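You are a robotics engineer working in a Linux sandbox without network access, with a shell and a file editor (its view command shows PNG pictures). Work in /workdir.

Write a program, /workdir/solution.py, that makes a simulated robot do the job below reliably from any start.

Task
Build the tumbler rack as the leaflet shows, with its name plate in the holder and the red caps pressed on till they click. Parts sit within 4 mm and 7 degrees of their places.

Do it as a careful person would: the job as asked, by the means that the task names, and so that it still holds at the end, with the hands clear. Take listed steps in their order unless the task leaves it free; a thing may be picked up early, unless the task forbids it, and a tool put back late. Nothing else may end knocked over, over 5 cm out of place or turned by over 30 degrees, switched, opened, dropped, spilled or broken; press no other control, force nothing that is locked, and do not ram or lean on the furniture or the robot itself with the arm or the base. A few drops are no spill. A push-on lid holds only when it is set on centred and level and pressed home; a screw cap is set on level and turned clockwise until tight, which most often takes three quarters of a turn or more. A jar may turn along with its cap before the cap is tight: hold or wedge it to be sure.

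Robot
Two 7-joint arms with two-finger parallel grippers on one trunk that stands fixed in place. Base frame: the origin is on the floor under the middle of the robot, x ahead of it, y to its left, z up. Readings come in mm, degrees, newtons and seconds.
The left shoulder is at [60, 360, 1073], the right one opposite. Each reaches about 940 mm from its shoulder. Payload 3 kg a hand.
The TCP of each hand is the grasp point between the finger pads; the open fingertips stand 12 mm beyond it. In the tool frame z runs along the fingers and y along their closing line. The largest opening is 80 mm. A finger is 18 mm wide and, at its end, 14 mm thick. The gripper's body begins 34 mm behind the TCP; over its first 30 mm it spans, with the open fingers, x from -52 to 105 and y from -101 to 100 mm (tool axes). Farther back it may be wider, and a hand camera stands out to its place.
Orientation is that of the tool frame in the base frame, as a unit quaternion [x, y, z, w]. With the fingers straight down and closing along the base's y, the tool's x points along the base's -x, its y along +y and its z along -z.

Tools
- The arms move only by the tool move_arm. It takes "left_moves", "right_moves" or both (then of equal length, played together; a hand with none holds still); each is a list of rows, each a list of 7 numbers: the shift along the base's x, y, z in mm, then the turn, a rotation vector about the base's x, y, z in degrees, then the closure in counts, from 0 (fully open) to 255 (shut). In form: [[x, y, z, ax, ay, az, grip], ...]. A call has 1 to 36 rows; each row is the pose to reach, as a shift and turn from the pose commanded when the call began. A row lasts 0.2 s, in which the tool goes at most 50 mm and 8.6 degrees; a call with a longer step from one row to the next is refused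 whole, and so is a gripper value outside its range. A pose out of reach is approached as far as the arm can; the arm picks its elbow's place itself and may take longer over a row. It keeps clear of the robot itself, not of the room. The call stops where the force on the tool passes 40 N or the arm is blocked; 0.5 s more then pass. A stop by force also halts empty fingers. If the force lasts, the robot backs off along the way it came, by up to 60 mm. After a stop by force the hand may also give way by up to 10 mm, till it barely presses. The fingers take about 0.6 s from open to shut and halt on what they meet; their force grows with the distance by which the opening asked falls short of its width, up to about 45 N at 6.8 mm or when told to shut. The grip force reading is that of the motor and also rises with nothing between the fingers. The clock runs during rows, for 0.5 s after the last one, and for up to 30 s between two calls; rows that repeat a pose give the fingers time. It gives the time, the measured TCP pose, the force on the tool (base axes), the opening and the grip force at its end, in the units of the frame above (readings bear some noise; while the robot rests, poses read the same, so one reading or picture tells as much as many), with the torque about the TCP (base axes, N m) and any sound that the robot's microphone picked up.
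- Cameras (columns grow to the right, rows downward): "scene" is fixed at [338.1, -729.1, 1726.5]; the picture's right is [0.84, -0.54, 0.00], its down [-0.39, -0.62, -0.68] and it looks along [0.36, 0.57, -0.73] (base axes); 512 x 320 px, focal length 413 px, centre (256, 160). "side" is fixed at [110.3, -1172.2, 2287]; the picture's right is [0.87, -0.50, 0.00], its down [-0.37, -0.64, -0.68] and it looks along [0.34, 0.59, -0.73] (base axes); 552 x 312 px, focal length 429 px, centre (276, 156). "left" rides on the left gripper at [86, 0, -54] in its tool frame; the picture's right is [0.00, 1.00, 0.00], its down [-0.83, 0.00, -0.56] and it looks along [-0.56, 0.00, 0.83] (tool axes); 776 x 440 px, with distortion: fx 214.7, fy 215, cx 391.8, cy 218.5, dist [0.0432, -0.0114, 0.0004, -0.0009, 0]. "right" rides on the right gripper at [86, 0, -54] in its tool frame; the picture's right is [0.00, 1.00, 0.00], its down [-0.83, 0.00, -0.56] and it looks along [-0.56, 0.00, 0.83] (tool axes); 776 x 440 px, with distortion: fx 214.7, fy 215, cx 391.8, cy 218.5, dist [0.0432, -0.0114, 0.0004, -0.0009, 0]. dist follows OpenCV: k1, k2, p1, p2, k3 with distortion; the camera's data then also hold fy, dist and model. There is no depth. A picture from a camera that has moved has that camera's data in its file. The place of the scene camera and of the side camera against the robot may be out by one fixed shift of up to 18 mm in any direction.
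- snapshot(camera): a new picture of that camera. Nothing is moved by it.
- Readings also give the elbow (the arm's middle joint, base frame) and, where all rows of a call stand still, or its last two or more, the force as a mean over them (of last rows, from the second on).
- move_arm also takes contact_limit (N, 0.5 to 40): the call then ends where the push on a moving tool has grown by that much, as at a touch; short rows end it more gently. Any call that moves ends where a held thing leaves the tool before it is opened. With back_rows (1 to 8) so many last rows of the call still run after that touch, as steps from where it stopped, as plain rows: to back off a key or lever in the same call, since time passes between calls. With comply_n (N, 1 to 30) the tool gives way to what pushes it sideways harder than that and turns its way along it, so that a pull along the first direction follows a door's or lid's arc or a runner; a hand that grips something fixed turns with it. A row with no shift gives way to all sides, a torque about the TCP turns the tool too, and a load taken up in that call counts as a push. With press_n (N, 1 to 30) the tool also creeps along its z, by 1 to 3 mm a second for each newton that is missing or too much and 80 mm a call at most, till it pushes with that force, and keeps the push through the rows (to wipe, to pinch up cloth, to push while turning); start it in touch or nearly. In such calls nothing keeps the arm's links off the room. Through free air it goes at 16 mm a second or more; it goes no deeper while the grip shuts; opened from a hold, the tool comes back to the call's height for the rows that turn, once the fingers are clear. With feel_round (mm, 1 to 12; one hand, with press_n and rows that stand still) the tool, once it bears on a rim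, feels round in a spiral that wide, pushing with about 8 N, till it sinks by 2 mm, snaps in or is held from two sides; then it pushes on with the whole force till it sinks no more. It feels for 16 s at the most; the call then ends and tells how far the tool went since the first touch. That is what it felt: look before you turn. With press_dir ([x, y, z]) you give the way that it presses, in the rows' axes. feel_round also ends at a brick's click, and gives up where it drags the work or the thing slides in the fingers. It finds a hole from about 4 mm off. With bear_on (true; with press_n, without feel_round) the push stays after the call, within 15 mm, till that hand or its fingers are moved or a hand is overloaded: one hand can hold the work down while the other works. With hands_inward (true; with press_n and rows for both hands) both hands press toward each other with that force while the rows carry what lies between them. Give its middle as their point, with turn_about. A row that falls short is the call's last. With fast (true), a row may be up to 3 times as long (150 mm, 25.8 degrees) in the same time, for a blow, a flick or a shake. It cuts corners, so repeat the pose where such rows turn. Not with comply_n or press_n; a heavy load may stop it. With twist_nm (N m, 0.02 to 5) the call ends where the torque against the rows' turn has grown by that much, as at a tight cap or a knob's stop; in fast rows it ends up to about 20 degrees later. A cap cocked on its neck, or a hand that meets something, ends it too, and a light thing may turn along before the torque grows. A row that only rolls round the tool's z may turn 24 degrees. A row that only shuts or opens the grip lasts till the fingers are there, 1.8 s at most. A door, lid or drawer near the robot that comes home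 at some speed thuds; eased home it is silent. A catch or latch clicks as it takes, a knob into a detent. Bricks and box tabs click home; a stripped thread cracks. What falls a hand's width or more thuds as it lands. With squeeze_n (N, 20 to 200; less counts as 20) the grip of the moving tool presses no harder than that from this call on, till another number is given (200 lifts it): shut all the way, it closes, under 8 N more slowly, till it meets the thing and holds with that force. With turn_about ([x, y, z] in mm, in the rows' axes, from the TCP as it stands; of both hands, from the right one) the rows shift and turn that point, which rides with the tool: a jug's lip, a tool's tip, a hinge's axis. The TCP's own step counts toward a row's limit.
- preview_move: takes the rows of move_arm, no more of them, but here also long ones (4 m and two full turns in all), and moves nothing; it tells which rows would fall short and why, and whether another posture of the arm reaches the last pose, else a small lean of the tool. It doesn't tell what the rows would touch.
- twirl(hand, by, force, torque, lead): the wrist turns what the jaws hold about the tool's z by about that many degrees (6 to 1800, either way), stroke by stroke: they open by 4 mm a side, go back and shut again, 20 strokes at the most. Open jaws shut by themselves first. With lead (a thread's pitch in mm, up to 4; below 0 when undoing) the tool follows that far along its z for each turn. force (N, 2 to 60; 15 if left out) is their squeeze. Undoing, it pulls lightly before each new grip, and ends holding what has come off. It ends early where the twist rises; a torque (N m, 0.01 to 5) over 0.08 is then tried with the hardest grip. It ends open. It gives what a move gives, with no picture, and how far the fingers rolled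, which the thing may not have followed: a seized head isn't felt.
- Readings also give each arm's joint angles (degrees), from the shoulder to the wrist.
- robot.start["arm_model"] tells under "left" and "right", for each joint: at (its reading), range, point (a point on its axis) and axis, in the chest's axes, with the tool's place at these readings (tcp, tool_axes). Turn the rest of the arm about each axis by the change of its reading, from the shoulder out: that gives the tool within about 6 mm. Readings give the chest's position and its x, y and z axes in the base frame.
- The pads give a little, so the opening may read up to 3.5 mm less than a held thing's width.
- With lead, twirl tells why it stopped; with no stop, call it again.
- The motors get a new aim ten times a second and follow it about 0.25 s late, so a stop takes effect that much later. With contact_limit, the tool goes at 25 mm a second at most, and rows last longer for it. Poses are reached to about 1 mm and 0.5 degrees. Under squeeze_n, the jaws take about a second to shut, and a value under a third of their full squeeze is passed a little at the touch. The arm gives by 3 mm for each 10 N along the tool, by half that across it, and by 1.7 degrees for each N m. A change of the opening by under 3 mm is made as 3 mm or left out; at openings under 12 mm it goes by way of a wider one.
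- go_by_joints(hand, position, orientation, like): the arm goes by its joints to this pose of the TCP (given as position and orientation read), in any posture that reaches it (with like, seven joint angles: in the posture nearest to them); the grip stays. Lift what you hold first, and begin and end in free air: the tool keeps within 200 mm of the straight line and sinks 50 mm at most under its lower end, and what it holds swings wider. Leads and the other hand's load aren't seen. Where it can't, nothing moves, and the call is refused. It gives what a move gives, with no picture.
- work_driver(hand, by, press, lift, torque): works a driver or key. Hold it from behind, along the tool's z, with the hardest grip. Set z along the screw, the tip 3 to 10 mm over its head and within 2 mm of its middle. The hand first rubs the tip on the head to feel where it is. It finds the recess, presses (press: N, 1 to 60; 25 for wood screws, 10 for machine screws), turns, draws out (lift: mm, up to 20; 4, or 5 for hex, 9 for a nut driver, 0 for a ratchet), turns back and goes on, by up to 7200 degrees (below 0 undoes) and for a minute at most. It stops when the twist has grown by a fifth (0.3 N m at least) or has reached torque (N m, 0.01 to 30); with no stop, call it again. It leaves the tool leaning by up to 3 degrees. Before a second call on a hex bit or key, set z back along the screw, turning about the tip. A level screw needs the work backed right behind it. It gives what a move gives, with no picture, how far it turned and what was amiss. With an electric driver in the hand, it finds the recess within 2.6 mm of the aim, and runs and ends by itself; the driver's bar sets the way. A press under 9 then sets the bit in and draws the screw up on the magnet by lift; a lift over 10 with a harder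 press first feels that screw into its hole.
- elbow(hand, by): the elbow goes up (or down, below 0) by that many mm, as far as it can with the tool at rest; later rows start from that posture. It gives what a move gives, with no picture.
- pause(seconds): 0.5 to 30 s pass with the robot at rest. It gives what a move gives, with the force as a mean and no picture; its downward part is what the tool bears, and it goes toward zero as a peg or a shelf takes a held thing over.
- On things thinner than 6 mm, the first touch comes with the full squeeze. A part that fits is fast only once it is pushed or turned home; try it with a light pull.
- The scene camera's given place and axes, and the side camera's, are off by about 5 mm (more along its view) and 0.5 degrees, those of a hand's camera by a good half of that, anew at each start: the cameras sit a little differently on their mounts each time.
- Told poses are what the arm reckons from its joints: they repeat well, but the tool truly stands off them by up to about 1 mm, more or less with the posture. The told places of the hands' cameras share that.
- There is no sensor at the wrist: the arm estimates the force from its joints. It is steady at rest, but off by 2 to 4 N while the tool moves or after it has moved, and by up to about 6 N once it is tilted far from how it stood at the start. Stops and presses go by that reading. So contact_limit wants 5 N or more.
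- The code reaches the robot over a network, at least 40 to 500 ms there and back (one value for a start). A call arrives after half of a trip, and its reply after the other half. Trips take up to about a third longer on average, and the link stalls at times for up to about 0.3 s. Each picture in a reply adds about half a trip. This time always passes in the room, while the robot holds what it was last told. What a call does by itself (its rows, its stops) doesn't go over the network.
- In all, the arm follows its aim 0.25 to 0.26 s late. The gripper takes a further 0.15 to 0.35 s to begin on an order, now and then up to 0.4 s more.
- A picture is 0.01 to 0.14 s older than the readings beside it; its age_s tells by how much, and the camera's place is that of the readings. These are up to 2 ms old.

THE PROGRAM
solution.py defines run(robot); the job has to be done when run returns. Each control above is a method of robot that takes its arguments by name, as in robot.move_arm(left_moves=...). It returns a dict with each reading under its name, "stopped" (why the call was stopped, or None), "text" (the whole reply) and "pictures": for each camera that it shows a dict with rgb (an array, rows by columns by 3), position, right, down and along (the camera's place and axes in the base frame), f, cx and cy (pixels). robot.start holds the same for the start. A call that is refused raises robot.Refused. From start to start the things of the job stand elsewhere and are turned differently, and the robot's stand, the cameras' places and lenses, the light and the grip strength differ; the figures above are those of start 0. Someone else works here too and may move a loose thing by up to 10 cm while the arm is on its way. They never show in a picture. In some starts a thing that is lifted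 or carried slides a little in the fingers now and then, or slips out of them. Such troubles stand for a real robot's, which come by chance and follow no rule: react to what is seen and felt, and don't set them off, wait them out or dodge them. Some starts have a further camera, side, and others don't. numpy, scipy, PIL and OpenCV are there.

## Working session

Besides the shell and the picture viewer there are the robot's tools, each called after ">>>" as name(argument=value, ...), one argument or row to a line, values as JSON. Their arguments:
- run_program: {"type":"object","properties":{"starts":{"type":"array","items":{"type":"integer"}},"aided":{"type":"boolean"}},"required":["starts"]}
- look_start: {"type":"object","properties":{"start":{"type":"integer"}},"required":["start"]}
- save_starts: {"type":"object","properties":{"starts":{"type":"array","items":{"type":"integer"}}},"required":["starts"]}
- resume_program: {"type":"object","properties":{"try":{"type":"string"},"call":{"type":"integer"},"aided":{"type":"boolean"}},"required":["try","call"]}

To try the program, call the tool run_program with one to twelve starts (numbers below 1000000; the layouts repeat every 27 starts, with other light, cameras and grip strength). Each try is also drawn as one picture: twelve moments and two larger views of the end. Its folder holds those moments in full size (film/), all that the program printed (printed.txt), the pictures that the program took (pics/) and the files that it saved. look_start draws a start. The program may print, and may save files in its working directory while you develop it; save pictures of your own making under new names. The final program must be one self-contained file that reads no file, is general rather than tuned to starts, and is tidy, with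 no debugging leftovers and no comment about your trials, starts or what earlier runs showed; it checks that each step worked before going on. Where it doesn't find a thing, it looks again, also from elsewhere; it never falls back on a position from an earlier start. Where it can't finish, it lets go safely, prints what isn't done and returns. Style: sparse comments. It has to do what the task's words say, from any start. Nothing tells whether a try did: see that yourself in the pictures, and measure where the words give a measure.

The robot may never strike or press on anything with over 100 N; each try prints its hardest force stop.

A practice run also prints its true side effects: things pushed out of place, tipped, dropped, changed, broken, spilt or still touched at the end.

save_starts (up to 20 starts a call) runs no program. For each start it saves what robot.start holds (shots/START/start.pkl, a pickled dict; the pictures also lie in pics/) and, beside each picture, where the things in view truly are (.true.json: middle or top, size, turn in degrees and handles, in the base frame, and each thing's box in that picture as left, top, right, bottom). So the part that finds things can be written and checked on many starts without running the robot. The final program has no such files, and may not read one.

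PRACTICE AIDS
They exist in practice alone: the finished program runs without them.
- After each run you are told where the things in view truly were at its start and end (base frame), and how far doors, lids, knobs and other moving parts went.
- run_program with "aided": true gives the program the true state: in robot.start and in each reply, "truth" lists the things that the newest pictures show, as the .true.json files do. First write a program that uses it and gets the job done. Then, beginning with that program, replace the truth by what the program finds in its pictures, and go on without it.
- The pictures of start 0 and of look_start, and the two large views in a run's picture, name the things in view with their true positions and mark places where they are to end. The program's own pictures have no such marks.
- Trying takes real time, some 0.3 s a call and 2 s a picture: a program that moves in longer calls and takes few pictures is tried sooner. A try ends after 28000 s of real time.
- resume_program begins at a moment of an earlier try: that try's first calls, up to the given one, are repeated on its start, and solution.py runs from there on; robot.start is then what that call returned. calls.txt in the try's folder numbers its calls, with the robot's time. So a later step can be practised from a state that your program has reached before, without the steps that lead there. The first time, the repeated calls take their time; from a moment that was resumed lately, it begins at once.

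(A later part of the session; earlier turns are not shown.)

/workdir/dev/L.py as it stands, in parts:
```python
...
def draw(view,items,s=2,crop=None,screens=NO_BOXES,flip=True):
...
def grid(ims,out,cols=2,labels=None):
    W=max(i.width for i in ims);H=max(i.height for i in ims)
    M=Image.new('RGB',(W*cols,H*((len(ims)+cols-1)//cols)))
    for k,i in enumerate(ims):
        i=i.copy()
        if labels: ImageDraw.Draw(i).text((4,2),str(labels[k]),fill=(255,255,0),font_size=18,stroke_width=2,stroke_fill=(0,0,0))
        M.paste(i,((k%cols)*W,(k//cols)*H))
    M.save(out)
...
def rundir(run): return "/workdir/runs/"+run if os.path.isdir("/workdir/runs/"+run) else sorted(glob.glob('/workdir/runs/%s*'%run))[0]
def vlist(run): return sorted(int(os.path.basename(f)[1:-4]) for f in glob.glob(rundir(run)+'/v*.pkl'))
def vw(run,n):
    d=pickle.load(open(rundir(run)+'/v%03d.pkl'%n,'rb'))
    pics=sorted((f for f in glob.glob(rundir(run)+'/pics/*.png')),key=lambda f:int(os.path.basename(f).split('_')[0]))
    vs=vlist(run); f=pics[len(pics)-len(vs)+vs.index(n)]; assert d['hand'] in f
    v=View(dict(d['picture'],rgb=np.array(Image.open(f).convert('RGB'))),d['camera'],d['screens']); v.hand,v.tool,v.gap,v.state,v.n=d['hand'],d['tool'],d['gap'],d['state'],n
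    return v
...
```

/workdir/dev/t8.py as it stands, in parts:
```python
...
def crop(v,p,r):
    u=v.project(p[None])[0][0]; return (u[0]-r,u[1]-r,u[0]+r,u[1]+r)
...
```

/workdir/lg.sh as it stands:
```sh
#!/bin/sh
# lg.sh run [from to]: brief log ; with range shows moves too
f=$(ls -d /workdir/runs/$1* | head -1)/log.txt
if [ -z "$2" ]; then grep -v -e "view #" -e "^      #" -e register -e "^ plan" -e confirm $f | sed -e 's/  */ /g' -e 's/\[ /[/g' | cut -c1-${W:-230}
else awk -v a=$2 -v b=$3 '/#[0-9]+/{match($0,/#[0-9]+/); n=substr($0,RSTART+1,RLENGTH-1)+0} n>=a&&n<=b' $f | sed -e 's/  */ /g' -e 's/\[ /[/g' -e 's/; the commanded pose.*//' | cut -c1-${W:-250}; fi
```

>>> run_program(
  starts=[223,251,449,477,508,537,565,593,595,626,654,685],
)

```text
start 223: the program ran to its end; ended at 215 s after 120 calls; force stops 0; side effects: none; picture: runs/035_start223/film.png
truly, at the start (base frame, mm): rack floor middle [775.0, 25.0, 752.0], turned -90.0 degrees; corner post middle [859.0, -189.0, 803.0], turned -89.0 degrees; corner post middle [960.0, -307.0, 793.0], turned 101.0 degrees; corner post middle [826.0, -356.0, 801.0], turned 104.0 degrees; corner post middle [905.0, -393.0, 801.0], turned 162.0 degrees; rack wall middle [777.0, 457.0, 788.0], turned -3.0 degrees; rack wall middle [775.0, 426.0, 788.0], turned -3.0 degrees; rack wall middle [774.0, 395.0, 788.0], turned -3.0 degrees; rack wall middle [772.0, 364.0, 788.0], turned -3.0 degrees; lower divider middle [771.0, 333.0, 787.0], turned -3.0 degrees; upper divider middle [768.0, 271.0, 787.0], turned -3.0 degrees; lower divider middle [769.0, 302.0, 787.0], turned -3.0 degrees; upper divider middle [766.0, 240.0, 787.0], turned -3.0 degrees; name plate middle [681.0,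 -285.0, 773.0], turned -89.0 degrees; post cap middle [803.0, -162.0, 755.0], turned 147.0 degrees; post cap middle [770.0, -252.0, 755.0], turned -89.0 degrees
truly, at the end (base frame, mm): rack floor middle [690.0, 1.0, 752.0], turned -88.0 degrees; corner post middle [819.0, -112.0, 800.0], turned -88.0 degrees; corner post middle [960.0, -307.0, 793.0], turned 101.0 degrees; corner post middle [810.0, 124.0, 800.0], turned 92.0 degrees; corner post middle [606.0, 236.0, 760.0], turned 155.0 degrees; rack wall middle [777.0, 457.0, 788.0], turned -3.0 degrees; rack wall middle [775.0, 426.0, 788.0], turned -3.0 degrees; rack wall middle [774.0, 395.0, 788.0], turned -3.0 degrees; rack wall middle [772.0, 364.0, 788.0], turned -3.0 degrees; lower divider middle [771.0, 333.0, 787.0], turned -3.0 degrees; upper divider middle [768.0, 271.0, 787.0], turned -3.0 degrees; lower divider middle [769.0, 302.0, 787.0], turned -3.0 degrees; upper divider middle [766.0, 240.0, 787.0], turned -3.0 degrees; name plate middle [555.0, -5.0, 771.0], turned -88.0 degrees; post cap middle [803.0, -162.0, 755.0], turned 147.0 degrees; post cap middle [770.0, -252.0, 755.0], turned -89.0 degrees
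Setback: an arm was stopped.
Setback: an arm was stopped.
Setback: an arm was stopped.
Setback: an arm was stopped.
Setback: an arm was stopped.
Setback: an arm was stopped.
Giving up: too many tries have failed.
Not fitted: 2 x corner post, 4 x rack wall, 2 x lower divider, 2 x upper divider, 4 x post cap

start 251: the program ran to its end; ended at 620 s after 377 calls; force stops 0; side effects: none; picture: runs/035_start251/film.png
truly, at the start (base frame, mm): rack floor middle [775.0, -41.0, 752.0], turned -86.0 degrees; corner post middle [865.0, -242.0, 803.0], turned -90.0 degrees; corner post middle [907.0, -494.0, 793.0], turned 97.0 degrees; corner post middle [820.0, -421.0, 801.0], turned -90.0 degrees; corner post middle [784.0, -482.0, 793.0], turned -115.0 degrees; rack wall middle [765.0, 409.0, 788.0], turned 0.0 degrees; rack wall middle [765.0, 378.0, 788.0], turned 0.0 degrees; rack wall middle [765.0, 347.0, 788.0], turned 0.0 degrees; rack wall middle [765.0, 316.0, 788.0], turned 0.0 degrees; lower divider middle [765.0, 285.0, 787.0], turned 0.0 degrees; upper divider middle [764.0, 223.0, 787.0], turned 0.0 degrees; lower divider middle [765.0, 254.0, 787.0], turned 0.0 degrees; upper divider middle [764.0, 192.0, 787.0], turned 0.0 degrees; name plate middle [685.0, -335.0, 773.0], turned -90.0 degrees; post cap middle [775.0, -242.0, 755.0], turned -90.0 degrees; post cap middle [775.0, -304.0, 755.0], turned -90.0 degrees
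truly, at the end (base frame, mm): rack floor middle [693.0, -2.0, 752.0], turned -90.0 degrees; corner post middle [819.0, 116.0, 800.0], turned -90.0 degrees; corner post middle [582.0, -119.0, 800.0], turned 180.0 degrees; corner post middle [818.0, -120.0, 800.0], turned -92.0 degrees; corner post middle [583.0, 116.0, 800.0], turned -90.0 degrees; rack wall middle [702.0, 116.0, 804.0], turned 0.0 degrees; rack wall middle [700.0, -120.0, 804.0], turned 0.0 degrees; rack wall middle [582.0, -2.0, 804.0], turned -90.0 degrees; rack wall middle [818.0, -2.0, 804.0], turned -90.0 degrees; lower divider middle [740.0, -2.0, 803.0], turned -90.0 degrees; upper divider middle [700.0, 37.0, 803.0], turned 0.0 degrees; lower divider middle [661.0, -2.0, 803.0], turned -90.0 degrees; upper divider middle [701.0, -41.0, 803.0], turned 0.0 degrees; name plate middle [559.0, -2.0, 771.0], turned -91.0 degrees; post cap middle [818.0, -120.0, 852.0], turned -91.0 degrees; post cap middle [819.0, 116.0, 852.0], turned -166.0 degrees
The rack is built.

start 449: the program ran to its end; ended at 659 s after 397 calls; force stops 1, the hardest at 40 N; side effects: none; picture: runs/035_start449/film.png
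truly, at the start (base frame, mm): rack floor middle [725.0, 34.0, 752.0], turned -4.0 degrees; corner post middle [865.0, -192.0, 803.0], turned -90.0 degrees; corner post middle [947.0, -395.0, 793.0], turned 171.0 degrees; corner post middle [952.0, -323.0, 793.0], turned 86.0 degrees; corner post middle [865.0, -425.0, 793.0], turned 97.0 degrees; rack wall middle [773.0, 449.0, 788.0], turned 1.0 degrees; rack wall middle [773.0, 418.0, 788.0], turned 1.0 degrees; rack wall middle [774.0, 387.0, 788.0], turned 1.0 degrees; rack wall middle [774.0, 356.0, 788.0], turned 1.0 degrees; lower divider middle [775.0, 325.0, 787.0], turned 1.0 degrees; upper divider middle [776.0, 263.0, 787.0], turned 1.0 degrees; lower divider middle [776.0, 294.0, 787.0], turned 1.0 degrees; upper divider middle [777.0, 232.0, 787.0], turned 1.0 degrees; name plate middle [685.0, -285.0, 773.0], turned -90.0 degrees; post cap middle [775.0, -192.0, 755.0], turned -90.0 degrees; post cap middle [775.0, -254.0, 755.0], turned -90.0 degrees
truly, at the end (base frame, mm): rack floor middle [670.0, 0.0, 752.0], turned -2.0 degrees; corner post middle [792.0, 121.0, 800.0], turned -92.0 degrees; corner post middle [556.0, 128.0, 800.0], turned -92.0 degrees; corner post middle [549.0, -107.0, 800.0], turned 87.0 degrees; corner post middle [785.0, -115.0, 800.0], turned 88.0 degrees; rack wall middle [674.0, 125.0, 804.0], turned -2.0 degrees; rack wall middle [553.0, 11.0, 804.0], turned -92.0 degrees; rack wall middle [667.0, -112.0, 804.0], turned -2.0 degrees; rack wall middle [789.0, 3.0, 804.0], turned -92.0 degrees; lower divider middle [670.0, -32.0, 803.0], turned -2.0 degrees; upper divider middle [710.0, 6.0, 803.0], turned -92.0 degrees; lower divider middle [672.0, 47.0, 803.0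], turned -2.0 degrees; upper divider middle [632.0, 8.0, 803.0], turned -92.0 degrees; name plate middle [666.0, -135.0, 771.0], turned 178.0 degrees; post cap middle [556.0, 128.0, 852.0], turned -83.0 degrees; post cap middle [785.0, -115.0, 852.0], turned -95.0 degrees
Setback: the corner post slipped out.
The rack is built.

start 477: the program ran to its end; ended at 592 s after 376 calls; force stops 0; side effects: none; picture: runs/035_start477/film.png
truly, at the start (base frame, mm): rack floor middle [720.0, -20.0, 752.0], turned 78.0 degrees; corner post middle [921.0, -369.0, 801.0], turned 171.0 degrees; corner post middle [820.0, -263.0, 801.0], turned 118.0 degrees; corner post middle [770.0, -213.0, 801.0], turned 22.0 degrees; corner post middle [826.0, -422.0, 801.0], turned 113.0 degrees; rack wall middle [790.0, 412.0, 788.0], turned -5.0 degrees; rack wall middle [788.0, 381.0, 788.0], turned -5.0 degrees; rack wall middle [785.0, 351.0, 788.0], turned -5.0 degrees; rack wall middle [782.0, 320.0, 788.0], turned -5.0 degrees; lower divider middle [779.0, 289.0, 787.0], turned -5.0 degrees; upper divider middle [774.0, 227.0, 787.0], turned -5.0 degrees; lower divider middle [777.0, 258.0, 787.0], turned -5.0 degrees; upper divider middle [771.0, 196.0, 787.0], turned -5.0 degrees; name plate middle [685.0, -335.0, 773.0], turned -90.0 degrees; post cap middle [913.0, -445.0, 755.0], turned -78.0 degrees; post cap middle [782.0, -362.0, 755.0], turned 2.0 degrees
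truly, at the end (base frame, mm): rack floor middle [688.0, -7.0, 752.0], turned 85.0 degrees; corner post middle [552.0, -113.0, 800.0], turned 175.0 degrees; corner post middle [574.0, 122.0, 800.0], turned 85.0 degrees; corner post middle [809.0, 100.0, 800.0], turned -6.0 degrees; corner post middle [787.0, -135.0, 800.0], turned 85.0 degrees; rack wall middle [564.0, 5.0, 804.0], turned -95.0 degrees; rack wall middle [692.0, 111.0, 804.0], turned -6.0 degrees; rack wall middle [798.0, -19.0, 804.0], turned -96.0 degrees; rack wall middle [670.0, -124.0, 804.0], turned -6.0 degrees; lower divider middle [720.0, -11.0, 803.0], turned -95.0 degrees; upper divider middle [678.0, -46.0, 803.0], turned -6.0 degrees; lower divider middle [642.0, -4.0, 803.0], turned -95.0 degrees; upper divider middle [685.0, 32.0, 803.0], turned -6.0 degrees; name plate middle [822.0, -20.0, 771.0], turned -96.0 degrees; post cap middle [552.0, -113.0, 852.0], turned -81.0 degrees; post cap middle [787.0, -135.0, 852.0], turned 6.0 degrees
The rack is built.

start 508: the program ran to its end; ended at 761 s after 296 calls; force stops 0; side effects: gr post2 on the floor; picture: runs/035_start508/film.png
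truly, at the start (base frame, mm): rack floor middle [723.0, -39.0, 752.0], turned -93.0 degrees; corner post middle [865.0, -242.0, 803.0], turned -90.0 degrees; corner post middle [865.0, -304.0, 803.0], turned -90.0 degrees; corner post middle [944.0, -462.0, 793.0], turned -64.0 degrees; corner post middle [947.0, -359.0, 793.0], turned 141.0 degrees; rack wall middle [766.0, 397.0, 788.0], turned 3.0 degrees; rack wall middle [768.0, 366.0, 788.0], turned 3.0 degrees; rack wall middle [770.0, 336.0, 788.0], turned 3.0 degrees; rack wall middle [771.0, 305.0, 788.0], turned 3.0 degrees; lower divider middle [773.0, 274.0, 787.0], turned 3.0 degrees; upper divider middle [776.0, 212.0, 787.0], turned 3.0 degrees; lower divider middle [775.0, 243.0, 787.0], turned 3.0 degrees; upper divider middle [778.0, 181.0, 787.0], turned 3.0 degrees; name plate middle [685.0, -335.0, 773.0], turned -90.0 degrees; post cap middle [771.0, -254.0, 755.0], turned 87.0 degrees; post cap middle [791.0, -489.0, 747.0], turned 92.0 degrees
truly, at the end (base frame, mm): rack floor middle [687.0, -13.0, 752.0], turned -91.0 degrees; corner post middle [811.0, -132.0, 800.0], turned -90.0 degrees; corner post middle [813.0, 104.0, 800.0], turned -90.0 degrees; corner post middle [464.0, -120.0, 14.0], turned -169.0 degrees; corner post middle [577.0, 107.0, 800.0], turned 179.0 degrees; rack wall middle [766.0, 397.0, 788.0], turned 3.0 degrees; rack wall middle [768.0, 366.0, 788.0], turned 3.0 degrees; rack wall middle [770.0, 336.0, 788.0], turned 3.0 degrees; rack wall middle [771.0, 305.0, 788.0], turned 3.0 degrees; lower divider middle [773.0, 274.0, 787.0], turned 3.0 degrees; upper divider middle [776.0, 212.0, 787.0], turned 3.0 degrees; lower divider middle [775.0, 243.0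, 787.0], turned 3.0 degrees; upper divider middle [778.0, 181.0, 787.0], turned 3.0 degrees; name plate middle [552.0, -11.0, 771.0], turned -91.0 degrees; post cap middle [771.0, -254.0, 755.0], turned 87.0 degrees; post cap middle [791.0, -489.0, 747.0], turned 92.0 degrees
Setback: the corner post slipped out.
Setback: no way is found to bring the next corner post to its place.
Setback: no way is found to bring the next corner post to its place.
Setback: no way is found to bring the next corner post to its place.
Setback: no way is found to bring the next corner post to its place.
Setback: no way is found to bring the next corner post to its place.
Setback: no way is found to bring the next corner post to its place.
Giving up: too many tries have failed.
Not fitted: 1 x corner post, 4 x rack wall, 2 x lower divider, 2 x upper divider, 4 x post cap

start 537: the program ran to its end; ended at 572 s after 371 calls; force stops 1, the hardest at 40 N; side effects: none; picture: runs/035_start537/film.png
truly, at the start (base frame, mm): rack floor middle [775.0, 25.0, 752.0], turned -90.0 degrees; corner post middle [824.0, -163.0, 801.0], turned 60.0 degrees; corner post middle [923.0, -384.0, 801.0], turned -100.0 degrees; corner post middle [914.0, -442.0, 793.0], turned 57.0 degrees; corner post middle [865.0, -378.0, 803.0], turned -90.0 degrees; rack wall middle [787.0, 447.0, 788.0], turned -5.0 degrees; rack wall middle [785.0, 416.0, 788.0], turned -5.0 degrees; rack wall middle [782.0, 385.0, 788.0], turned -5.0 degrees; rack wall middle [780.0, 354.0, 788.0], turned -5.0 degrees; lower divider middle [777.0, 323.0, 787.0], turned -5.0 degrees; upper divider middle [772.0, 261.0, 787.0], turned -5.0 degrees; lower divider middle [775.0, 292.0, 787.0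], turned -5.0 degrees; upper divider middle [770.0, 230.0, 787.0], turned -5.0 degrees; name plate middle [685.0, -285.0, 773.0], turned -90.0 degrees; post cap middle [783.0, -226.0, 755.0], turned 73.0 degrees; post cap middle [921.0, -304.0, 755.0], turned 41.0 degrees
truly, at the end (base frame, mm): rack floor middle [679.0, 2.0, 752.0], turned -88.0 degrees; corner post middle [808.0, -112.0, 800.0], turned 1.0 degrees; corner post middle [563.0, 116.0, 800.0], turned -87.0 degrees; corner post middle [573.0, -120.0, 800.0], turned 91.0 degrees; corner post middle [800.0, 124.0, 800.0], turned -88.0 degrees; rack wall middle [568.0, -3.0, 804.0], turned -88.0 degrees; rack wall middle [682.0, 120.0, 804.0], turned 2.0 degrees; rack wall middle [805.0, 7.0, 804.0], turned -88.0 degrees; rack wall middle [690.0, -116.0, 804.0], turned 2.0 degrees; lower divider middle [647.0, 0.0, 803.0], turned -88.0 degrees; upper divider middle [687.0, -38.0, 803.0], turned 2.0 degrees; lower divider middle [725.0, 3.0, 803.0], turned -88.0 degrees; upper divider middle [685.0, 40.0, 803.0], turned 2.0 degrees; name plate middle [544.0, -4.0, 771.0], turned -88.0 degrees; post cap middle [808.0, -112.0, 852.0], turned 65.0 degrees; post cap middle [573.0, -120.0, 852.0], turned 56.0 degrees
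Setback: the rack floor is no longer where it was.
The rack is built.

start 565: the program ran to its end; ended at 897 s after 482 calls; force stops 0; side effects: none; picture: runs/035_start565/film.png
truly, at the start (base frame, mm): rack floor middle [773.0, -35.0, 752.0], turned -98.0 degrees; corner post middle [865.0, -242.0, 803.0], turned -90.0 degrees; corner post middle [918.0, -379.0, 801.0], turned 156.0 degrees; corner post middle [865.0, -366.0, 803.0], turned -90.0 degrees; corner post middle [773.0, -299.0, 801.0], turned 42.0 degrees; rack wall middle [794.0, 409.0, 788.0], turned -4.0 degrees; rack wall middle [792.0, 378.0, 788.0], turned -4.0 degrees; rack wall middle [790.0, 347.0, 788.0], turned -4.0 degrees; rack wall middle [787.0, 316.0, 788.0], turned -4.0 degrees; lower divider middle [785.0, 285.0, 787.0], turned -4.0 degrees; upper divider middle [781.0, 224.0, 787.0], turned -4.0 degrees; lower divider middle [783.0, 254.0, 787.0], turned -4.0 degrees; upper divider middle [778.0, 193.0, 787.0], turned -4.0 degrees; name plate middle [685.0, -335.0, 773.0], turned -90.0 degrees; post cap middle [775.0, -242.0, 755.0], turned -90.0 degrees; post cap middle [914.0, -487.0, 747.0], turned -74.0 degrees
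truly, at the end (base frame, mm): rack floor middle [691.0, -2.0, 752.0], turned -91.0 degrees; corner post middle [583.0, 119.0, 800.0], turned -91.0 degrees; corner post middle [577.0, -117.0, 800.0], turned 179.0 degrees; corner post middle [819.0, 113.0, 800.0], turned -91.0 degrees; corner post middle [813.0, -123.0, 800.0], turned -2.0 degrees; rack wall middle [580.0, 1.0, 804.0], turned -91.0 degrees; rack wall middle [702.0, 116.0, 804.0], turned -1.0 degrees; rack wall middle [816.0, -5.0, 804.0], turned -92.0 degrees; rack wall middle [696.0, -120.0, 804.0], turned -2.0 degrees; lower divider middle [659.0, -2.0, 803.0], turned -92.0 degrees; upper divider middle [697.0, -42.0, 803.0], turned -2.0 degrees; lower divider middle [737.0, -3.0, 803.0], turned -92.0 degrees; upper divider middle [699.0, 37.0, 803.0], turned -1.0 degrees; name plate middle [556.0, 0.0, 771.0], turned -92.0 degrees; post cap middle [813.0, -123.0, 852.0], turned -89.0 degrees; post cap middle [577.0, -117.0, 852.0], turned -75.0 degrees
Setback: the lower divider slipped out.
Setback: the post cap is no longer where it was.
Setback: the post cap is no longer where it was.
The rack is built.

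start 593: the program ran to its end; ended at 628 s after 356 calls; force stops 0; side effects: none; picture: runs/035_start593/film.png
truly, at the start (base frame, mm): rack floor middle [775.0, 25.0, 752.0], turned -90.0 degrees; corner post middle [865.0, -192.0, 803.0], turned -90.0 degrees; corner post middle [958.0, -359.0, 793.0], turned -76.0 degrees; corner post middle [865.0, -316.0, 803.0], turned -90.0 degrees; corner post middle [803.0, -322.0, 801.0], turned 126.0 degrees; rack wall middle [781.0, 450.0, 788.0], turned -4.0 degrees; rack wall middle [779.0, 419.0, 788.0], turned -4.0 degrees; rack wall middle [777.0, 388.0, 788.0], turned -4.0 degrees; rack wall middle [775.0, 357.0, 788.0], turned -4.0 degrees; lower divider middle [773.0, 326.0, 787.0], turned -4.0 degrees; upper divider middle [769.0, 264.0, 787.0], turned -4.0 degrees; lower divider middle [771.0, 295.0, 787.0], turned -4.0 degrees; upper divider middle [767.0, 233.0, 787.0], turned -4.0 degrees; name plate middle [685.0, -285.0, 773.0], turned -90.0 degrees; post cap middle [800.0, -169.0, 755.0], turned -72.0 degrees; post cap middle [775.0, -254.0, 755.0], turned -90.0 degrees
truly, at the end (base frame, mm): rack floor middle [694.0, 3.0, 752.0], turned -88.0 degrees; corner post middle [580.0, 118.0, 800.0], turned -88.0 degrees; corner post middle [587.0, -118.0, 800.0], turned 2.0 degrees; corner post middle [822.0, -111.0, 800.0], turned -88.0 degrees; corner post middle [815.0, 125.0, 800.0], turned 92.0 degrees; rack wall middle [583.0, -1.0, 804.0], turned -88.0 degrees; rack wall middle [698.0, 122.0, 804.0], turned 2.0 degrees; rack wall middle [705.0, -115.0, 804.0], turned 2.0 degrees; rack wall middle [819.0, 7.0, 804.0], turned -88.0 degrees; lower divider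 middle [662.0, 2.0, 803.0], turned -88.0 degrees; upper divider middle [703.0, -36.0, 803.0], turned 2.0 degrees; lower divider middle [740.0, 5.0, 803.0], turned -88.0 degrees; upper divider middle [699.0, 42.0, 803.0], turned 2.0 degrees; name plate middle [559.0, -1.0, 771.0], turned -88.0 degrees; post cap middle [587.0, -118.0, 852.0], turned -79.0 degrees; post cap middle [822.0, -111.0, 852.0], turned -97.0 degrees
The rack is built.

start 595: the program ran to its end; ended at 735 s after 403 calls; force stops 0; side effects: none; picture: runs/035_start595/film.png
truly, at the start (base frame, mm): rack floor middle [777.0, 3.0, 752.0], turned -91.0 degrees; corner post middle [813.0, -328.0, 801.0], turned 75.0 degrees; corner post middle [791.0, -441.0, 793.0], turned -58.0 degrees; corner post middle [904.0, -313.0, 801.0], turned -91.0 degrees; corner post middle [810.0, -247.0, 801.0], turned -83.0 degrees; rack wall middle [775.0, 443.0, 788.0], turned 0.0 degrees; rack wall middle [775.0, 412.0, 788.0], turned 0.0 degrees; rack wall middle [775.0, 381.0, 788.0], turned 0.0 degrees; rack wall middle [775.0, 350.0, 788.0], turned 0.0 degrees; lower divider middle [775.0, 319.0, 787.0], turned 0.0 degrees; upper divider middle [775.0, 257.0, 787.0], turned 0.0 degrees; lower divider middle [775.0, 288.0, 787.0], turned 0.0 degrees; upper divider middle [775.0, 226.0, 787.0], turned 0.0 degrees; name plate middle [685.0, -285.0, 773.0], turned -90.0 degrees; post cap middle [829.0, -185.0, 755.0], turned -63.0 degrees; post cap middle [920.0, -391.0, 755.0], turned -43.0 degrees
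truly, at the end (base frame, mm): rack floor middle [679.0, 10.0, 752.0], turned -92.0 degrees; corner post middle [800.0, -113.0, 800.0], turned 87.0 degrees; corner post middle [574.0, 133.0, 800.0], turned -92.0 degrees; corner post middle [563.0, -103.0, 800.0], turned -93.0 degrees; corner post middle [810.0, 123.0, 800.0], turned -92.0 degrees; rack wall middle [568.0, 15.0, 804.0], turned -92.0 degrees; rack wall middle [692.0, 128.0, 804.0], turned -3.0 degrees; rack wall middle [682.0, -108.0, 804.0], turned -3.0 degrees; rack wall middle [805.0, 5.0, 804.0], turned -92.0 degrees; lower divider middle [726.0, 8.0, 803.0], turned -92.0 degrees; upper divider middle [685.0, -29.0, 803.0], turned -3.0 degrees; lower divider middle [647.0, 11.0, 803.0], turned -92.0 degrees; upper divider middle [688.0, 49.0, 803.0], turned -3.0 degrees; name plate middle [544.0, 15.0, 771.0], turned -92.0 degrees; post cap middle [563.0, -103.0, 852.0], turned -63.0 degrees; post cap middle [800.0, -113.0, 852.0], turned -12.0 degrees
Setback: the rack floor is no longer where it was.
Setback: an arm was stopped.
Setback: the rack wall slipped out.
Setback: the post cap is no longer where it was.
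The rack is built.

start 626: the program ran to its end; ended at 607 s after 370 calls; force stops 0; side effects: none; picture: runs/035_start626/film.png
truly, at the start (base frame, mm): rack floor middle [775.0, -25.0, 752.0], turned -90.0 degrees; corner post middle [826.0, -220.0, 801.0], turned -4.0 degrees; corner post middle [816.0, -479.0, 793.0], turned -59.0 degrees; corner post middle [955.0, -463.0, 793.0], turned 86.0 degrees; corner post middle [773.0, -426.0, 801.0], turned -92.0 degrees; rack wall middle [779.0, 402.0, 788.0], turned 1.0 degrees; rack wall middle [779.0, 371.0, 788.0], turned 1.0 degrees; rack wall middle [780.0, 340.0, 788.0], turned 1.0 degrees; rack wall middle [781.0, 309.0, 788.0], turned 1.0 degrees; lower divider middle [781.0, 278.0, 787.0], turned 1.0 degrees; upper divider middle [782.0, 216.0, 787.0], turned 1.0 degrees; lower divider middle [782.0, 247.0, 787.0], turned 1.0 degrees; upper divider middle [783.0, 185.0, 787.0], turned 1.0 degrees; name plate middle [685.0, -335.0, 773.0], turned -90.0 degrees; post cap middle [824.0, -281.0, 755.0], turned 85.0 degrees; post cap middle [774.0, -369.0, 755.0], turned 159.0 degrees
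truly, at the end (base frame, mm): rack floor middle [692.0, 2.0, 752.0], turned -88.0 degrees; corner post middle [821.0, -112.0, 800.0], turned 1.0 degrees; corner post middle [578.0, 117.0, 800.0], turned -86.0 degrees; corner post middle [585.0, -119.0, 800.0], turned -179.0 degrees; corner post middle [814.0, 124.0, 800.0], turned -88.0 degrees; rack wall middle [582.0, -1.0, 804.0], turned -88.0 degrees; rack wall middle [697.0, 121.0, 804.0], turned 2.0 degrees; rack wall middle [817.0, 6.0, 804.0], turned -88.0 degrees; rack wall middle [703.0, -115.0, 804.0], turned 2.0 degrees; lower divider middle [739.0, 4.0, 803.0], turned -88.0 degrees; upper divider middle [701.0, -36.0, 803.0], turned 2.0 degrees; lower divider middle [661.0, 2.0, 803.0], turned -88.0 degrees; upper divider middle [698.0, 42.0, 803.0], turned 2.0 degrees; name plate middle [557.0, -2.0, 771.0], turned -88.0 degrees; post cap middle [821.0, -112.0, 852.0], turned 97.0 degrees; post cap middle [814.0, 124.0, 852.0], turned -152.0 degrees
The rack is built.

start 654: the program ran to its end; ended at 675 s after 394 calls; force stops 0; side effects: none; picture: runs/035_start654/film.png
truly, at the start (base frame, mm): rack floor middle [775.0, -24.0, 752.0], turned -90.0 degrees; corner post middle [938.0, -360.0, 793.0], turned -175.0 degrees; corner post middle [762.0, -296.0, 801.0], turned 136.0 degrees; corner post middle [768.0, -380.0, 801.0], turned -115.0 degrees; corner post middle [947.0, -477.0, 793.0], turned 33.0 degrees; rack wall middle [775.0, 393.0, 788.0], turned 0.0 degrees; rack wall middle [775.0, 362.0, 788.0], turned 0.0 degrees; rack wall middle [775.0, 331.0, 788.0], turned 0.0 degrees; rack wall middle [775.0, 300.0, 788.0], turned 0.0 degrees; lower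 divider middle [775.0, 269.0, 787.0], turned 0.0 degrees; upper divider middle [775.0, 207.0, 787.0], turned 0.0 degrees; lower divider middle [775.0, 238.0, 787.0], turned 0.0 degrees; upper divider middle [775.0, 176.0, 787.0], turned 0.0 degrees; name plate middle [685.0, -335.0, 773.0], turned -90.0 degrees; post cap middle [796.0, -225.0, 755.0], turned -159.0 degrees; post cap middle [814.0, -454.0, 755.0], turned 50.0 degrees
truly, at the end (base frame, mm): rack floor middle [699.0, -2.0, 752.0], turned -88.0 degrees; corner post middle [585.0, 114.0, 800.0], turned -88.0 degrees; corner post middle [827.0, -116.0, 800.0], turned 90.0 degrees; corner post middle [821.0, 120.0, 800.0], turned -88.0 degrees; corner post middle [591.0, -123.0, 800.0], turned 92.0 degrees; rack wall middle [588.0, -4.0, 804.0], turned -89.0 degrees; rack wall middle [703.0, 117.0, 804.0], turned 2.0 degrees; rack wall middle [824.0, 3.0, 804.0], turned -89.0 degrees; rack wall middle [709.0, -119.0, 804.0], turned 2.0 degrees; lower divider middle [746.0, -1.0, 803.0], turned -89.0 degrees; upper divider middle [707.0, -41.0, 803.0], turned 2.0 degrees; lower divider middle [667.0, -3.0, 803.0], turned -89.0 degrees; upper divider middle [705.0, 38.0, 803.0], turned 2.0 degrees; name plate middle [564.0, -5.0, 771.0], turned -88.0 degrees; post cap middle [827.0, -116.0, 852.0], turned -161.0 degrees; post cap middle [821.0, 120.0, 852.0], turned 96.0 degrees
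Setback: the corner post slipped out.
Setback: the lower divider slipped out.
The rack is built.

start 685: the program ran to its end; ended at 673 s after 412 calls; force stops 0; side effects: none; picture: runs/035_start685/film.png
truly, at the start (base frame, mm): rack floor middle [771.0, -8.0, 752.0], turned -97.0 degrees; corner post middle [791.0, -264.0, 801.0], turned -74.0 degrees; corner post middle [788.0, -433.0, 801.0], turned 22.0 degrees; corner post middle [873.0, -480.0, 793.0], turned 17.0 degrees; corner post middle [865.0, -428.0, 803.0], turned -90.0 degrees; rack wall middle [775.0, 409.0, 788.0], turned -3.0 degrees; rack wall middle [774.0, 378.0, 788.0], turned -3.0 degrees; rack wall middle [772.0, 347.0, 788.0], turned -3.0 degrees; rack wall middle [771.0, 316.0, 788.0], turned -3.0 degrees; lower divider middle [769.0, 285.0, 787.0], turned -3.0 degrees; upper divider middle [767.0, 223.0, 787.0], turned -3.0 degrees; lower divider middle [768.0, 254.0, 787.0], turned -3.0 degrees; upper divider middle [765.0, 192.0, 787.0], turned -3.0 degrees; name plate middle [685.0, -335.0, 773.0], turned -90.0 degrees; post cap middle [765.0, -211.0, 755.0], turned -75.0 degrees; post cap middle [763.0, -316.0, 755.0], turned -69.0 degrees
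truly, at the end (base frame, mm): rack floor middle [688.0, -1.0, 752.0], turned -91.0 degrees; corner post middle [816.0, 114.0, 800.0], turned -91.0 degrees; corner post middle [811.0, -122.0, 800.0], turned 0.0 degrees; corner post middle [575.0, -116.0, 800.0], turned 89.0 degrees; corner post middle [580.0, 120.0, 800.0], turned -91.0 degrees; rack wall middle [577.0, 2.0, 804.0], turned -91.0 degrees; rack wall middle [698.0, 118.0, 804.0], turned -1.0 degrees; rack wall middle [693.0, -119.0, 804.0], turned -2.0 degrees; rack wall middle [813.0, -4.0, 804.0], turned -91.0 degrees; lower divider middle [735.0, -2.0, 803.0], turned -92.0 degrees; upper divider middle [694.0, -40.0, 803.0], turned -2.0 degrees; lower divider middle [656.0, 0.0, 803.0], turned -91.0 degrees; upper divider middle [696.0, 38.0, 803.0], turned -2.0 degrees; name plate middle [553.0, 2.0, 771.0], turned -91.0 degrees; post cap middle [811.0, -122.0, 852.0], turned -86.0 degrees; post cap middle [816.0, 114.0, 852.0], turned -9.0 degrees
Setback: the rack wall is no longer where it was.
The rack is built.
```

```bash
cd /workdir; W=210 ./lg.sh 035_start223 84 104; echo ======; grep -n "slipped" runs/035_start508/log.txt; grep -B16 -A3 "SETBACK the corner post slipped" runs/035_start508/log.txt | sed -e 's/  */ /g' -e 's/\[ /[/g' | cut -c1-260
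```

```text
 #84 t162 r 3 [904. -392.4 857.6] [-10. -28. -18.] err [-0.3 0.8 -0.7 -0.2 0. 0.2] F [0.8 1.3 -1.4] M gap 27.50 q [25 69 -42 66 45 31 0] 
 plan corner post right 0.73 from [903.7 -392. 775.1] yaw 71.7 tilt 0.2 to [573.4 114.3 746. ] yaw 92.3 tilt 0.0 seat grasp [-0. 0.2 81.8] (28, 80.0) [-10. -28. 0. -18.] [1. -30. 0. 2.] 46.55 170.24
 #86 t169 r 27 [573.1 114.3 867.8] [1. -30. 2.] err [-0.1 0.1 -0. -0. 0.3 -0. ] F [1.8 0.4 -2. ] M gap 21.80 q [95 54 -52 106 42 22 24] 
 #87 t171 r 1 [573.1 114.3 857.8] [1. -30. 2.] err [0.3 0.4 9.8 -0. 0.3 -0. ] F [-0.7 1. -1.3] M [-0.2, 0.07, -0.07] gap 21.80 q [95 54 -52 106 42 22 24] {'contact_limit': 9} stopped in row 1 (right hand): the 
SETBACK an arm was stopped 
 #88 t172 r 2 [573.4 114.7 902.6] [1. -30. 2.] err [-0.9 0.2 0. -0. 0.1 -0. ] F [0.9 0.6 -2.3] M gap 21.80 q [97 51 -56 107 39 25 24] 
 view #89 right
 still 0.20 slid 0.26
 held 0.26 [26.3] 85 [2.7 0.1 6.4 0.2 -3.2 0.1] [0.9 0.4 0.3 0.4 0.8 0.8] [-0. 0. 0.]
 plan corner post right 0.62 from [572.1 114.9 820.8] yaw 92.3 tilt 0.5 to [573.4 114.3 746. ] yaw 92.3 tilt 0.0 seat grasp [-0. 0.2 81.8] (22, 80.0) [1. -30. 0. 2.] [1. -30. 0. 2.] 176.99 170.24
 #91 t174 r 3 [573.1 114.3 867.8] [1. -30. 2.] err [-0.1 -0.6 0.1 0.2 -0.4 0. ] F [1.4 1.2 0.1] M gap 21.80 q [94 54 -52 107 41 20 24] 
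 #92 t176 r 1 [573.1 114.3 857.8] [1. -30. 2.] err [0.3 -0.5 10.1 0.1 -0.4 0. ] F [1.3 0.3 1.5] M [0.02, 0.41, -0.05] gap 21.60 q [94 54 -52 107 40 21 24] {'contact_limit': 9} stopped in row 1 (right hand): the
SETBACK an arm was stopped 
 #93 t177 r 2 [573.4 113.8 902.9] [1. -30. 2.] err [-0.3 -0.4 -1. -0. 0. 0. ] F [0.9 1. -1.6] M gap 21.60 q [97 51 -55 108 38 23 25] 
 view #94 right
 still 0.20 slid 0.25
 held 0.25 [25.1] 78 [11.7 0.5 8.6 -0.5 11.8 0.3] [1.2 0.4 0.4 0.3 1.3 0.8] [0. 0. 0.]
 plan corner post right 0.62 from [573.8 113.6 820.1] yaw 92.3 tilt 0.4 to [573.4 114.3 746. ] yaw 92.3 tilt 0.0 seat grasp [-0. 0.2 81.8] (22, 80.0) [1. -30. 0. 2.] [1. -30. 0. 2.] 179.35 170.24
 #96 t180 r 3 [573.1 114.3 867.8] [1. -30. 2.] err [-0.1 0.1 0.2 -0. 0.3 -0. ] F [0.9 1.1 -0.1] M gap 21.60 q [94 53 -51 106 39 21 25] 
 #97 t181 r 1 [573.1 114.3 857.8] [1. -30. 2.] err [0.1 0.2 10.2 -0. 0.3 -0. ] F [2.4 1.3 0.2] M [-0.14, 0.42, -0.02] gap 21.60 q [94 53 -51 106 39 21 25] {'contact_limit': 9} stopped in row 1 (right hand): the
SETBACK an arm was stopped 
 #98 t182 r 2 [573.2 114.5 903. ] [1. -30. 2.] err [-0.9 -0.1 -1. -0. 0. -0. ] F [0.9 1.5 -2.4] M gap 21.60 q [96 50 -55 107 37 24 26] 
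 view #99 right
 still 0.22 slid 0.25
 held 0.22 [22.2] 74 [-0.7 -0.4 -0.3 0.1 -1.5 -0.1] [1.5 0.4 0.4 0.4 1.9 0.8] [-0. -0.1 0. ]
 plan corner post right 0.62 from [572. 114.4 820.2] yaw 92.3 tilt 0.4 to [573.4 114.3 746. ] yaw 92.3 tilt 0.0 seat grasp [-0. 0.2 81.8] (22, 80.0) [1. -30. 0. 2.] [1. -30. 0. 2.] 177.67 170.24
 #101 t185 r 3 [573.1 114.3 867.8] [1. -30. 2.] err [-0.1 0.5 0.6 -0.3 -0.2 0. ] F [0.1 2.2 -0.8] M gap 21.60 q [94 53 -51 106 38 21 26] 
 #102 t186 r 1 [573.1 114.3 857.8] [1. -30. 2.] err [-0. 0.5 9.8 -0.3 -0.2 0. ] F [1.7 1. 0.2] M [-0.22, 0.23, 0.09] gap 21.60 q [94 53 -51 106 38 21 26] {'contact_limit': 9} stopped in row 1 (right hand): the 
SETBACK an arm was stopped 
 #103 t188 r 2 [573.1 114.8 902.6] [1. -30. 2.] err [0.1 -0.8 -0.7 -0. 0. 0. ] F [1.8 2.7 -0.2] M gap 21.60 q [96 50 -54 108 36 23 27] 
 view #104 right
 still 0.20 slid 0.30
 held 0.30 [30.] 104 [-4.6 0.3 9.1 -0.2 -14.6 0.2] [0.9 0.3 0.3 0.3 0.6 0.7] [0. 0. -0.]
 plan corner post right 0.62 from [573.6 113.6 820.1] yaw 92.3 tilt 0.3 to [573.4 114.3 746. ] yaw 92.3 tilt 0.0 seat grasp [-0. 0.2 81.8] (22, 80.0) [1. -30. 0. 2.] [1. -30. 0. 2.] 177.81 170.24
======
185:SETBACK the corner post slipped out 
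 register again right 0.86 0.62 966 [0. 0.2 -0.2 -0. -0.1 0.1]
 seated 0.79 free 0.80 [0.1 -0.1 1.1 0. 0.3 -0. ]
 inspect corner post 0.79 68 1.00 [0.4 -0.5 0.1 -0.4 0.1 0.1]
MARK 103 403 s real
PLAN corner post right 207.10 from [944. -462.8 740.3] yaw 25.3 tilt 0.1 to [573.2 -129.8 746. ] yaw 89.3 tilt 0.0 seat grasp [0. 0. 82.] (39.6, 61.6) [-14. -38. 0. -20.] [28. -29. 0. 44.] 12.28 327.50
 #104 t199 l 20 [540. 430. 1010.] [0. -0. 0.] err [0.7 -0.2 0.2 -0.1 0.2 0.2] F [-1.3 -0.2 0. ] M gap 80.00 q [-19 -6 11 135 2 51 -9] 
 #107 t205 r 20 [838.9 -299.9 882.4] [-10. -41. 37.] err [0.2 -0.8 -0.1 0.2 0.2 0.1] F [2.4 -0.9 -1.5] M gap 61.70 q [12 46 -13 92 -52 4 20] 
 #108 t208 r 10 [944. -462.5 877.3] [-14. -38. -20.] err [-0.3 0.6 -0.2 -0.2 -0.1 0.1] F [3. -2. -0.8] M gap 61.70 q [-6 67 -2 54 -22 20 32] 
 view #109 right
 confirm corner post 0.86 170 1.00 [-0.8 0.9 0.4 0.1 0.1 0.5]
 #110 t210 r 1 [943.4 -461.8 869.7] [-13. -38. -19.] err [-0.6 0.2 -0.3 -0.1 0.2 0.1] F [2.6 -0.5 0.2] M gap 61.70 q [-6 68 -1 54 -22 20 31] 
 #111 t213 r 2 [943.4 -461.9 822.7] [-13. -38. -19.] err [0.5 -0.3 0.6 -0.1 0.1 0.1] F [2.9 -1.9 -0.6] M [0.03, 0.29, 0.12] gap 61.70 q [-6 75 -2 47 -21 20 31] {'contact_limit': 8} 
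 #112 t215 r 1 [943.5 -462. 822.9] [-13. -38. -19.] err [0.2 0. -0.1 0.3 -0.1 0.1] F [2.7 -1.7 -1. ] M gap 38.80 q [-6 75 -1 48 -21 19 31] 
 #113 t216 r 3 [943.6 -462. 850.8] [-13. -38. -19.] err [0.1 -0.1 -0. 0.2 0.1 0.1] F [2.1 -0.7 -2.6] M gap 38.80 q [-6 71 -1 52 -21 20 30] 
 plan corner post right 0.83 from [943.1 -461.6 768.7] yaw 25.7 tilt 0.3 to [573.2 -129.8 746. ] yaw 89.3 tilt 0.0 seat grasp [0.3 -0.2 82.1] (39, 80.0) [-13. -38. 0. -19.] [28. -29. 0. 44.] 17.76 327.17
 #115 t221 r 22 [573.4 -129.5 868.1] [28. -29. 44.] err [30.7 -33.9 -1. -1.1 1.6 -6.4] F [3.1 0.3 -2.3] M gap 0.00 q [-2 27 10 136 -45 -21 16] stopped in row 18 (right hand): the held thing left the tool; the commanded pose is now the measured one
SETBACK the corner post slipped out 
 #116 t222 r 1 [604.1 -163.4 867.1] [24. -30. 38.] err [0.2 -0.5 -0.2 0.1 0.1 -0.1] F [3.1 0.2 -2.5] M gap 13.00 q [-2 27 10 136 -45 -21 16] heard: thud
 #117 t224 r 4 [604.6 -164.3 931.9] [24. -30. 38.] err [0.2 0.4 0.5 -0.2 -0.1 -0.1] F [2.8 1. -1.1] M gap 13.00 q [-32 22 39 135 -60 -9 26] 
MARK 117 463 s real
```

```bash
cd /workdir/dev && cat t59.py | head -40; python3 - <<'E'
from L import *
ims=[]
for n in (80,89,94,104):
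    if n in vlist('035_start223'):
        v=vw('035_start223',n); ims.append(draw(v,[],2,(230,100,560,420)))
ims.append(Image.open(sorted(glob.glob(rundir('035_start223')+'/film/*'))[9]).crop((100,30,330,230)).resize((660,574)))
print(vlist('035_start223'),sorted(os.listdir(rundir('035_start223')+'/film')))
grid(ims[-3:],'/workdir/v/a.png',3)
E
```

```text
import glob,re,collections
picks=collections.Counter(); slips=collections.Counter()
for f in sorted(glob.glob('/workdir/runs/0[123]*/log.txt')):
    L=open(f).read().split('\n'); run=f.split('/')[3]
    for i,l in enumerate(L):
        m=re.match(r'PLAN (\w+ \w+)',l)
        if m and 'SHOVE' not in l: picks[m[1]]+=1
        m=re.match(r'SETBACK the (.*) slipped out',l)
        if m:
            drop=[x for x in L[i-3:i] if x.startswith('DROP')]
            if not drop: slips[m[1]]+=1
            if m[1]=='post cap':
                nxt=[x for x in L[i:] if 'found post cap' in x][:1]
                print(run,re.sub(' +',' ',drop[0][20:50] if drop else 'REAL '+L[i-1][:50]),'->',re.sub(' +',' ',nxt[0][17:70]) if nxt else None)
print(picks,slips)
[2, 3, 5, 6, 8, 9, 11, 12, 14, 17, 20, 25, 35, 36, 41, 46, 54, 59, 63, 71, 76, 80, 89, 94, 99, 104, 109, 114] ['00_0s.png', '01_11s.png', '02_59s.png', '03_71s.png', '04_83s.png', '05_103s.png', '06_116s.png', '07_138s.png', '08_154s.png', '09_172s.png', '10_203s.png', '11_215s.png']
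```

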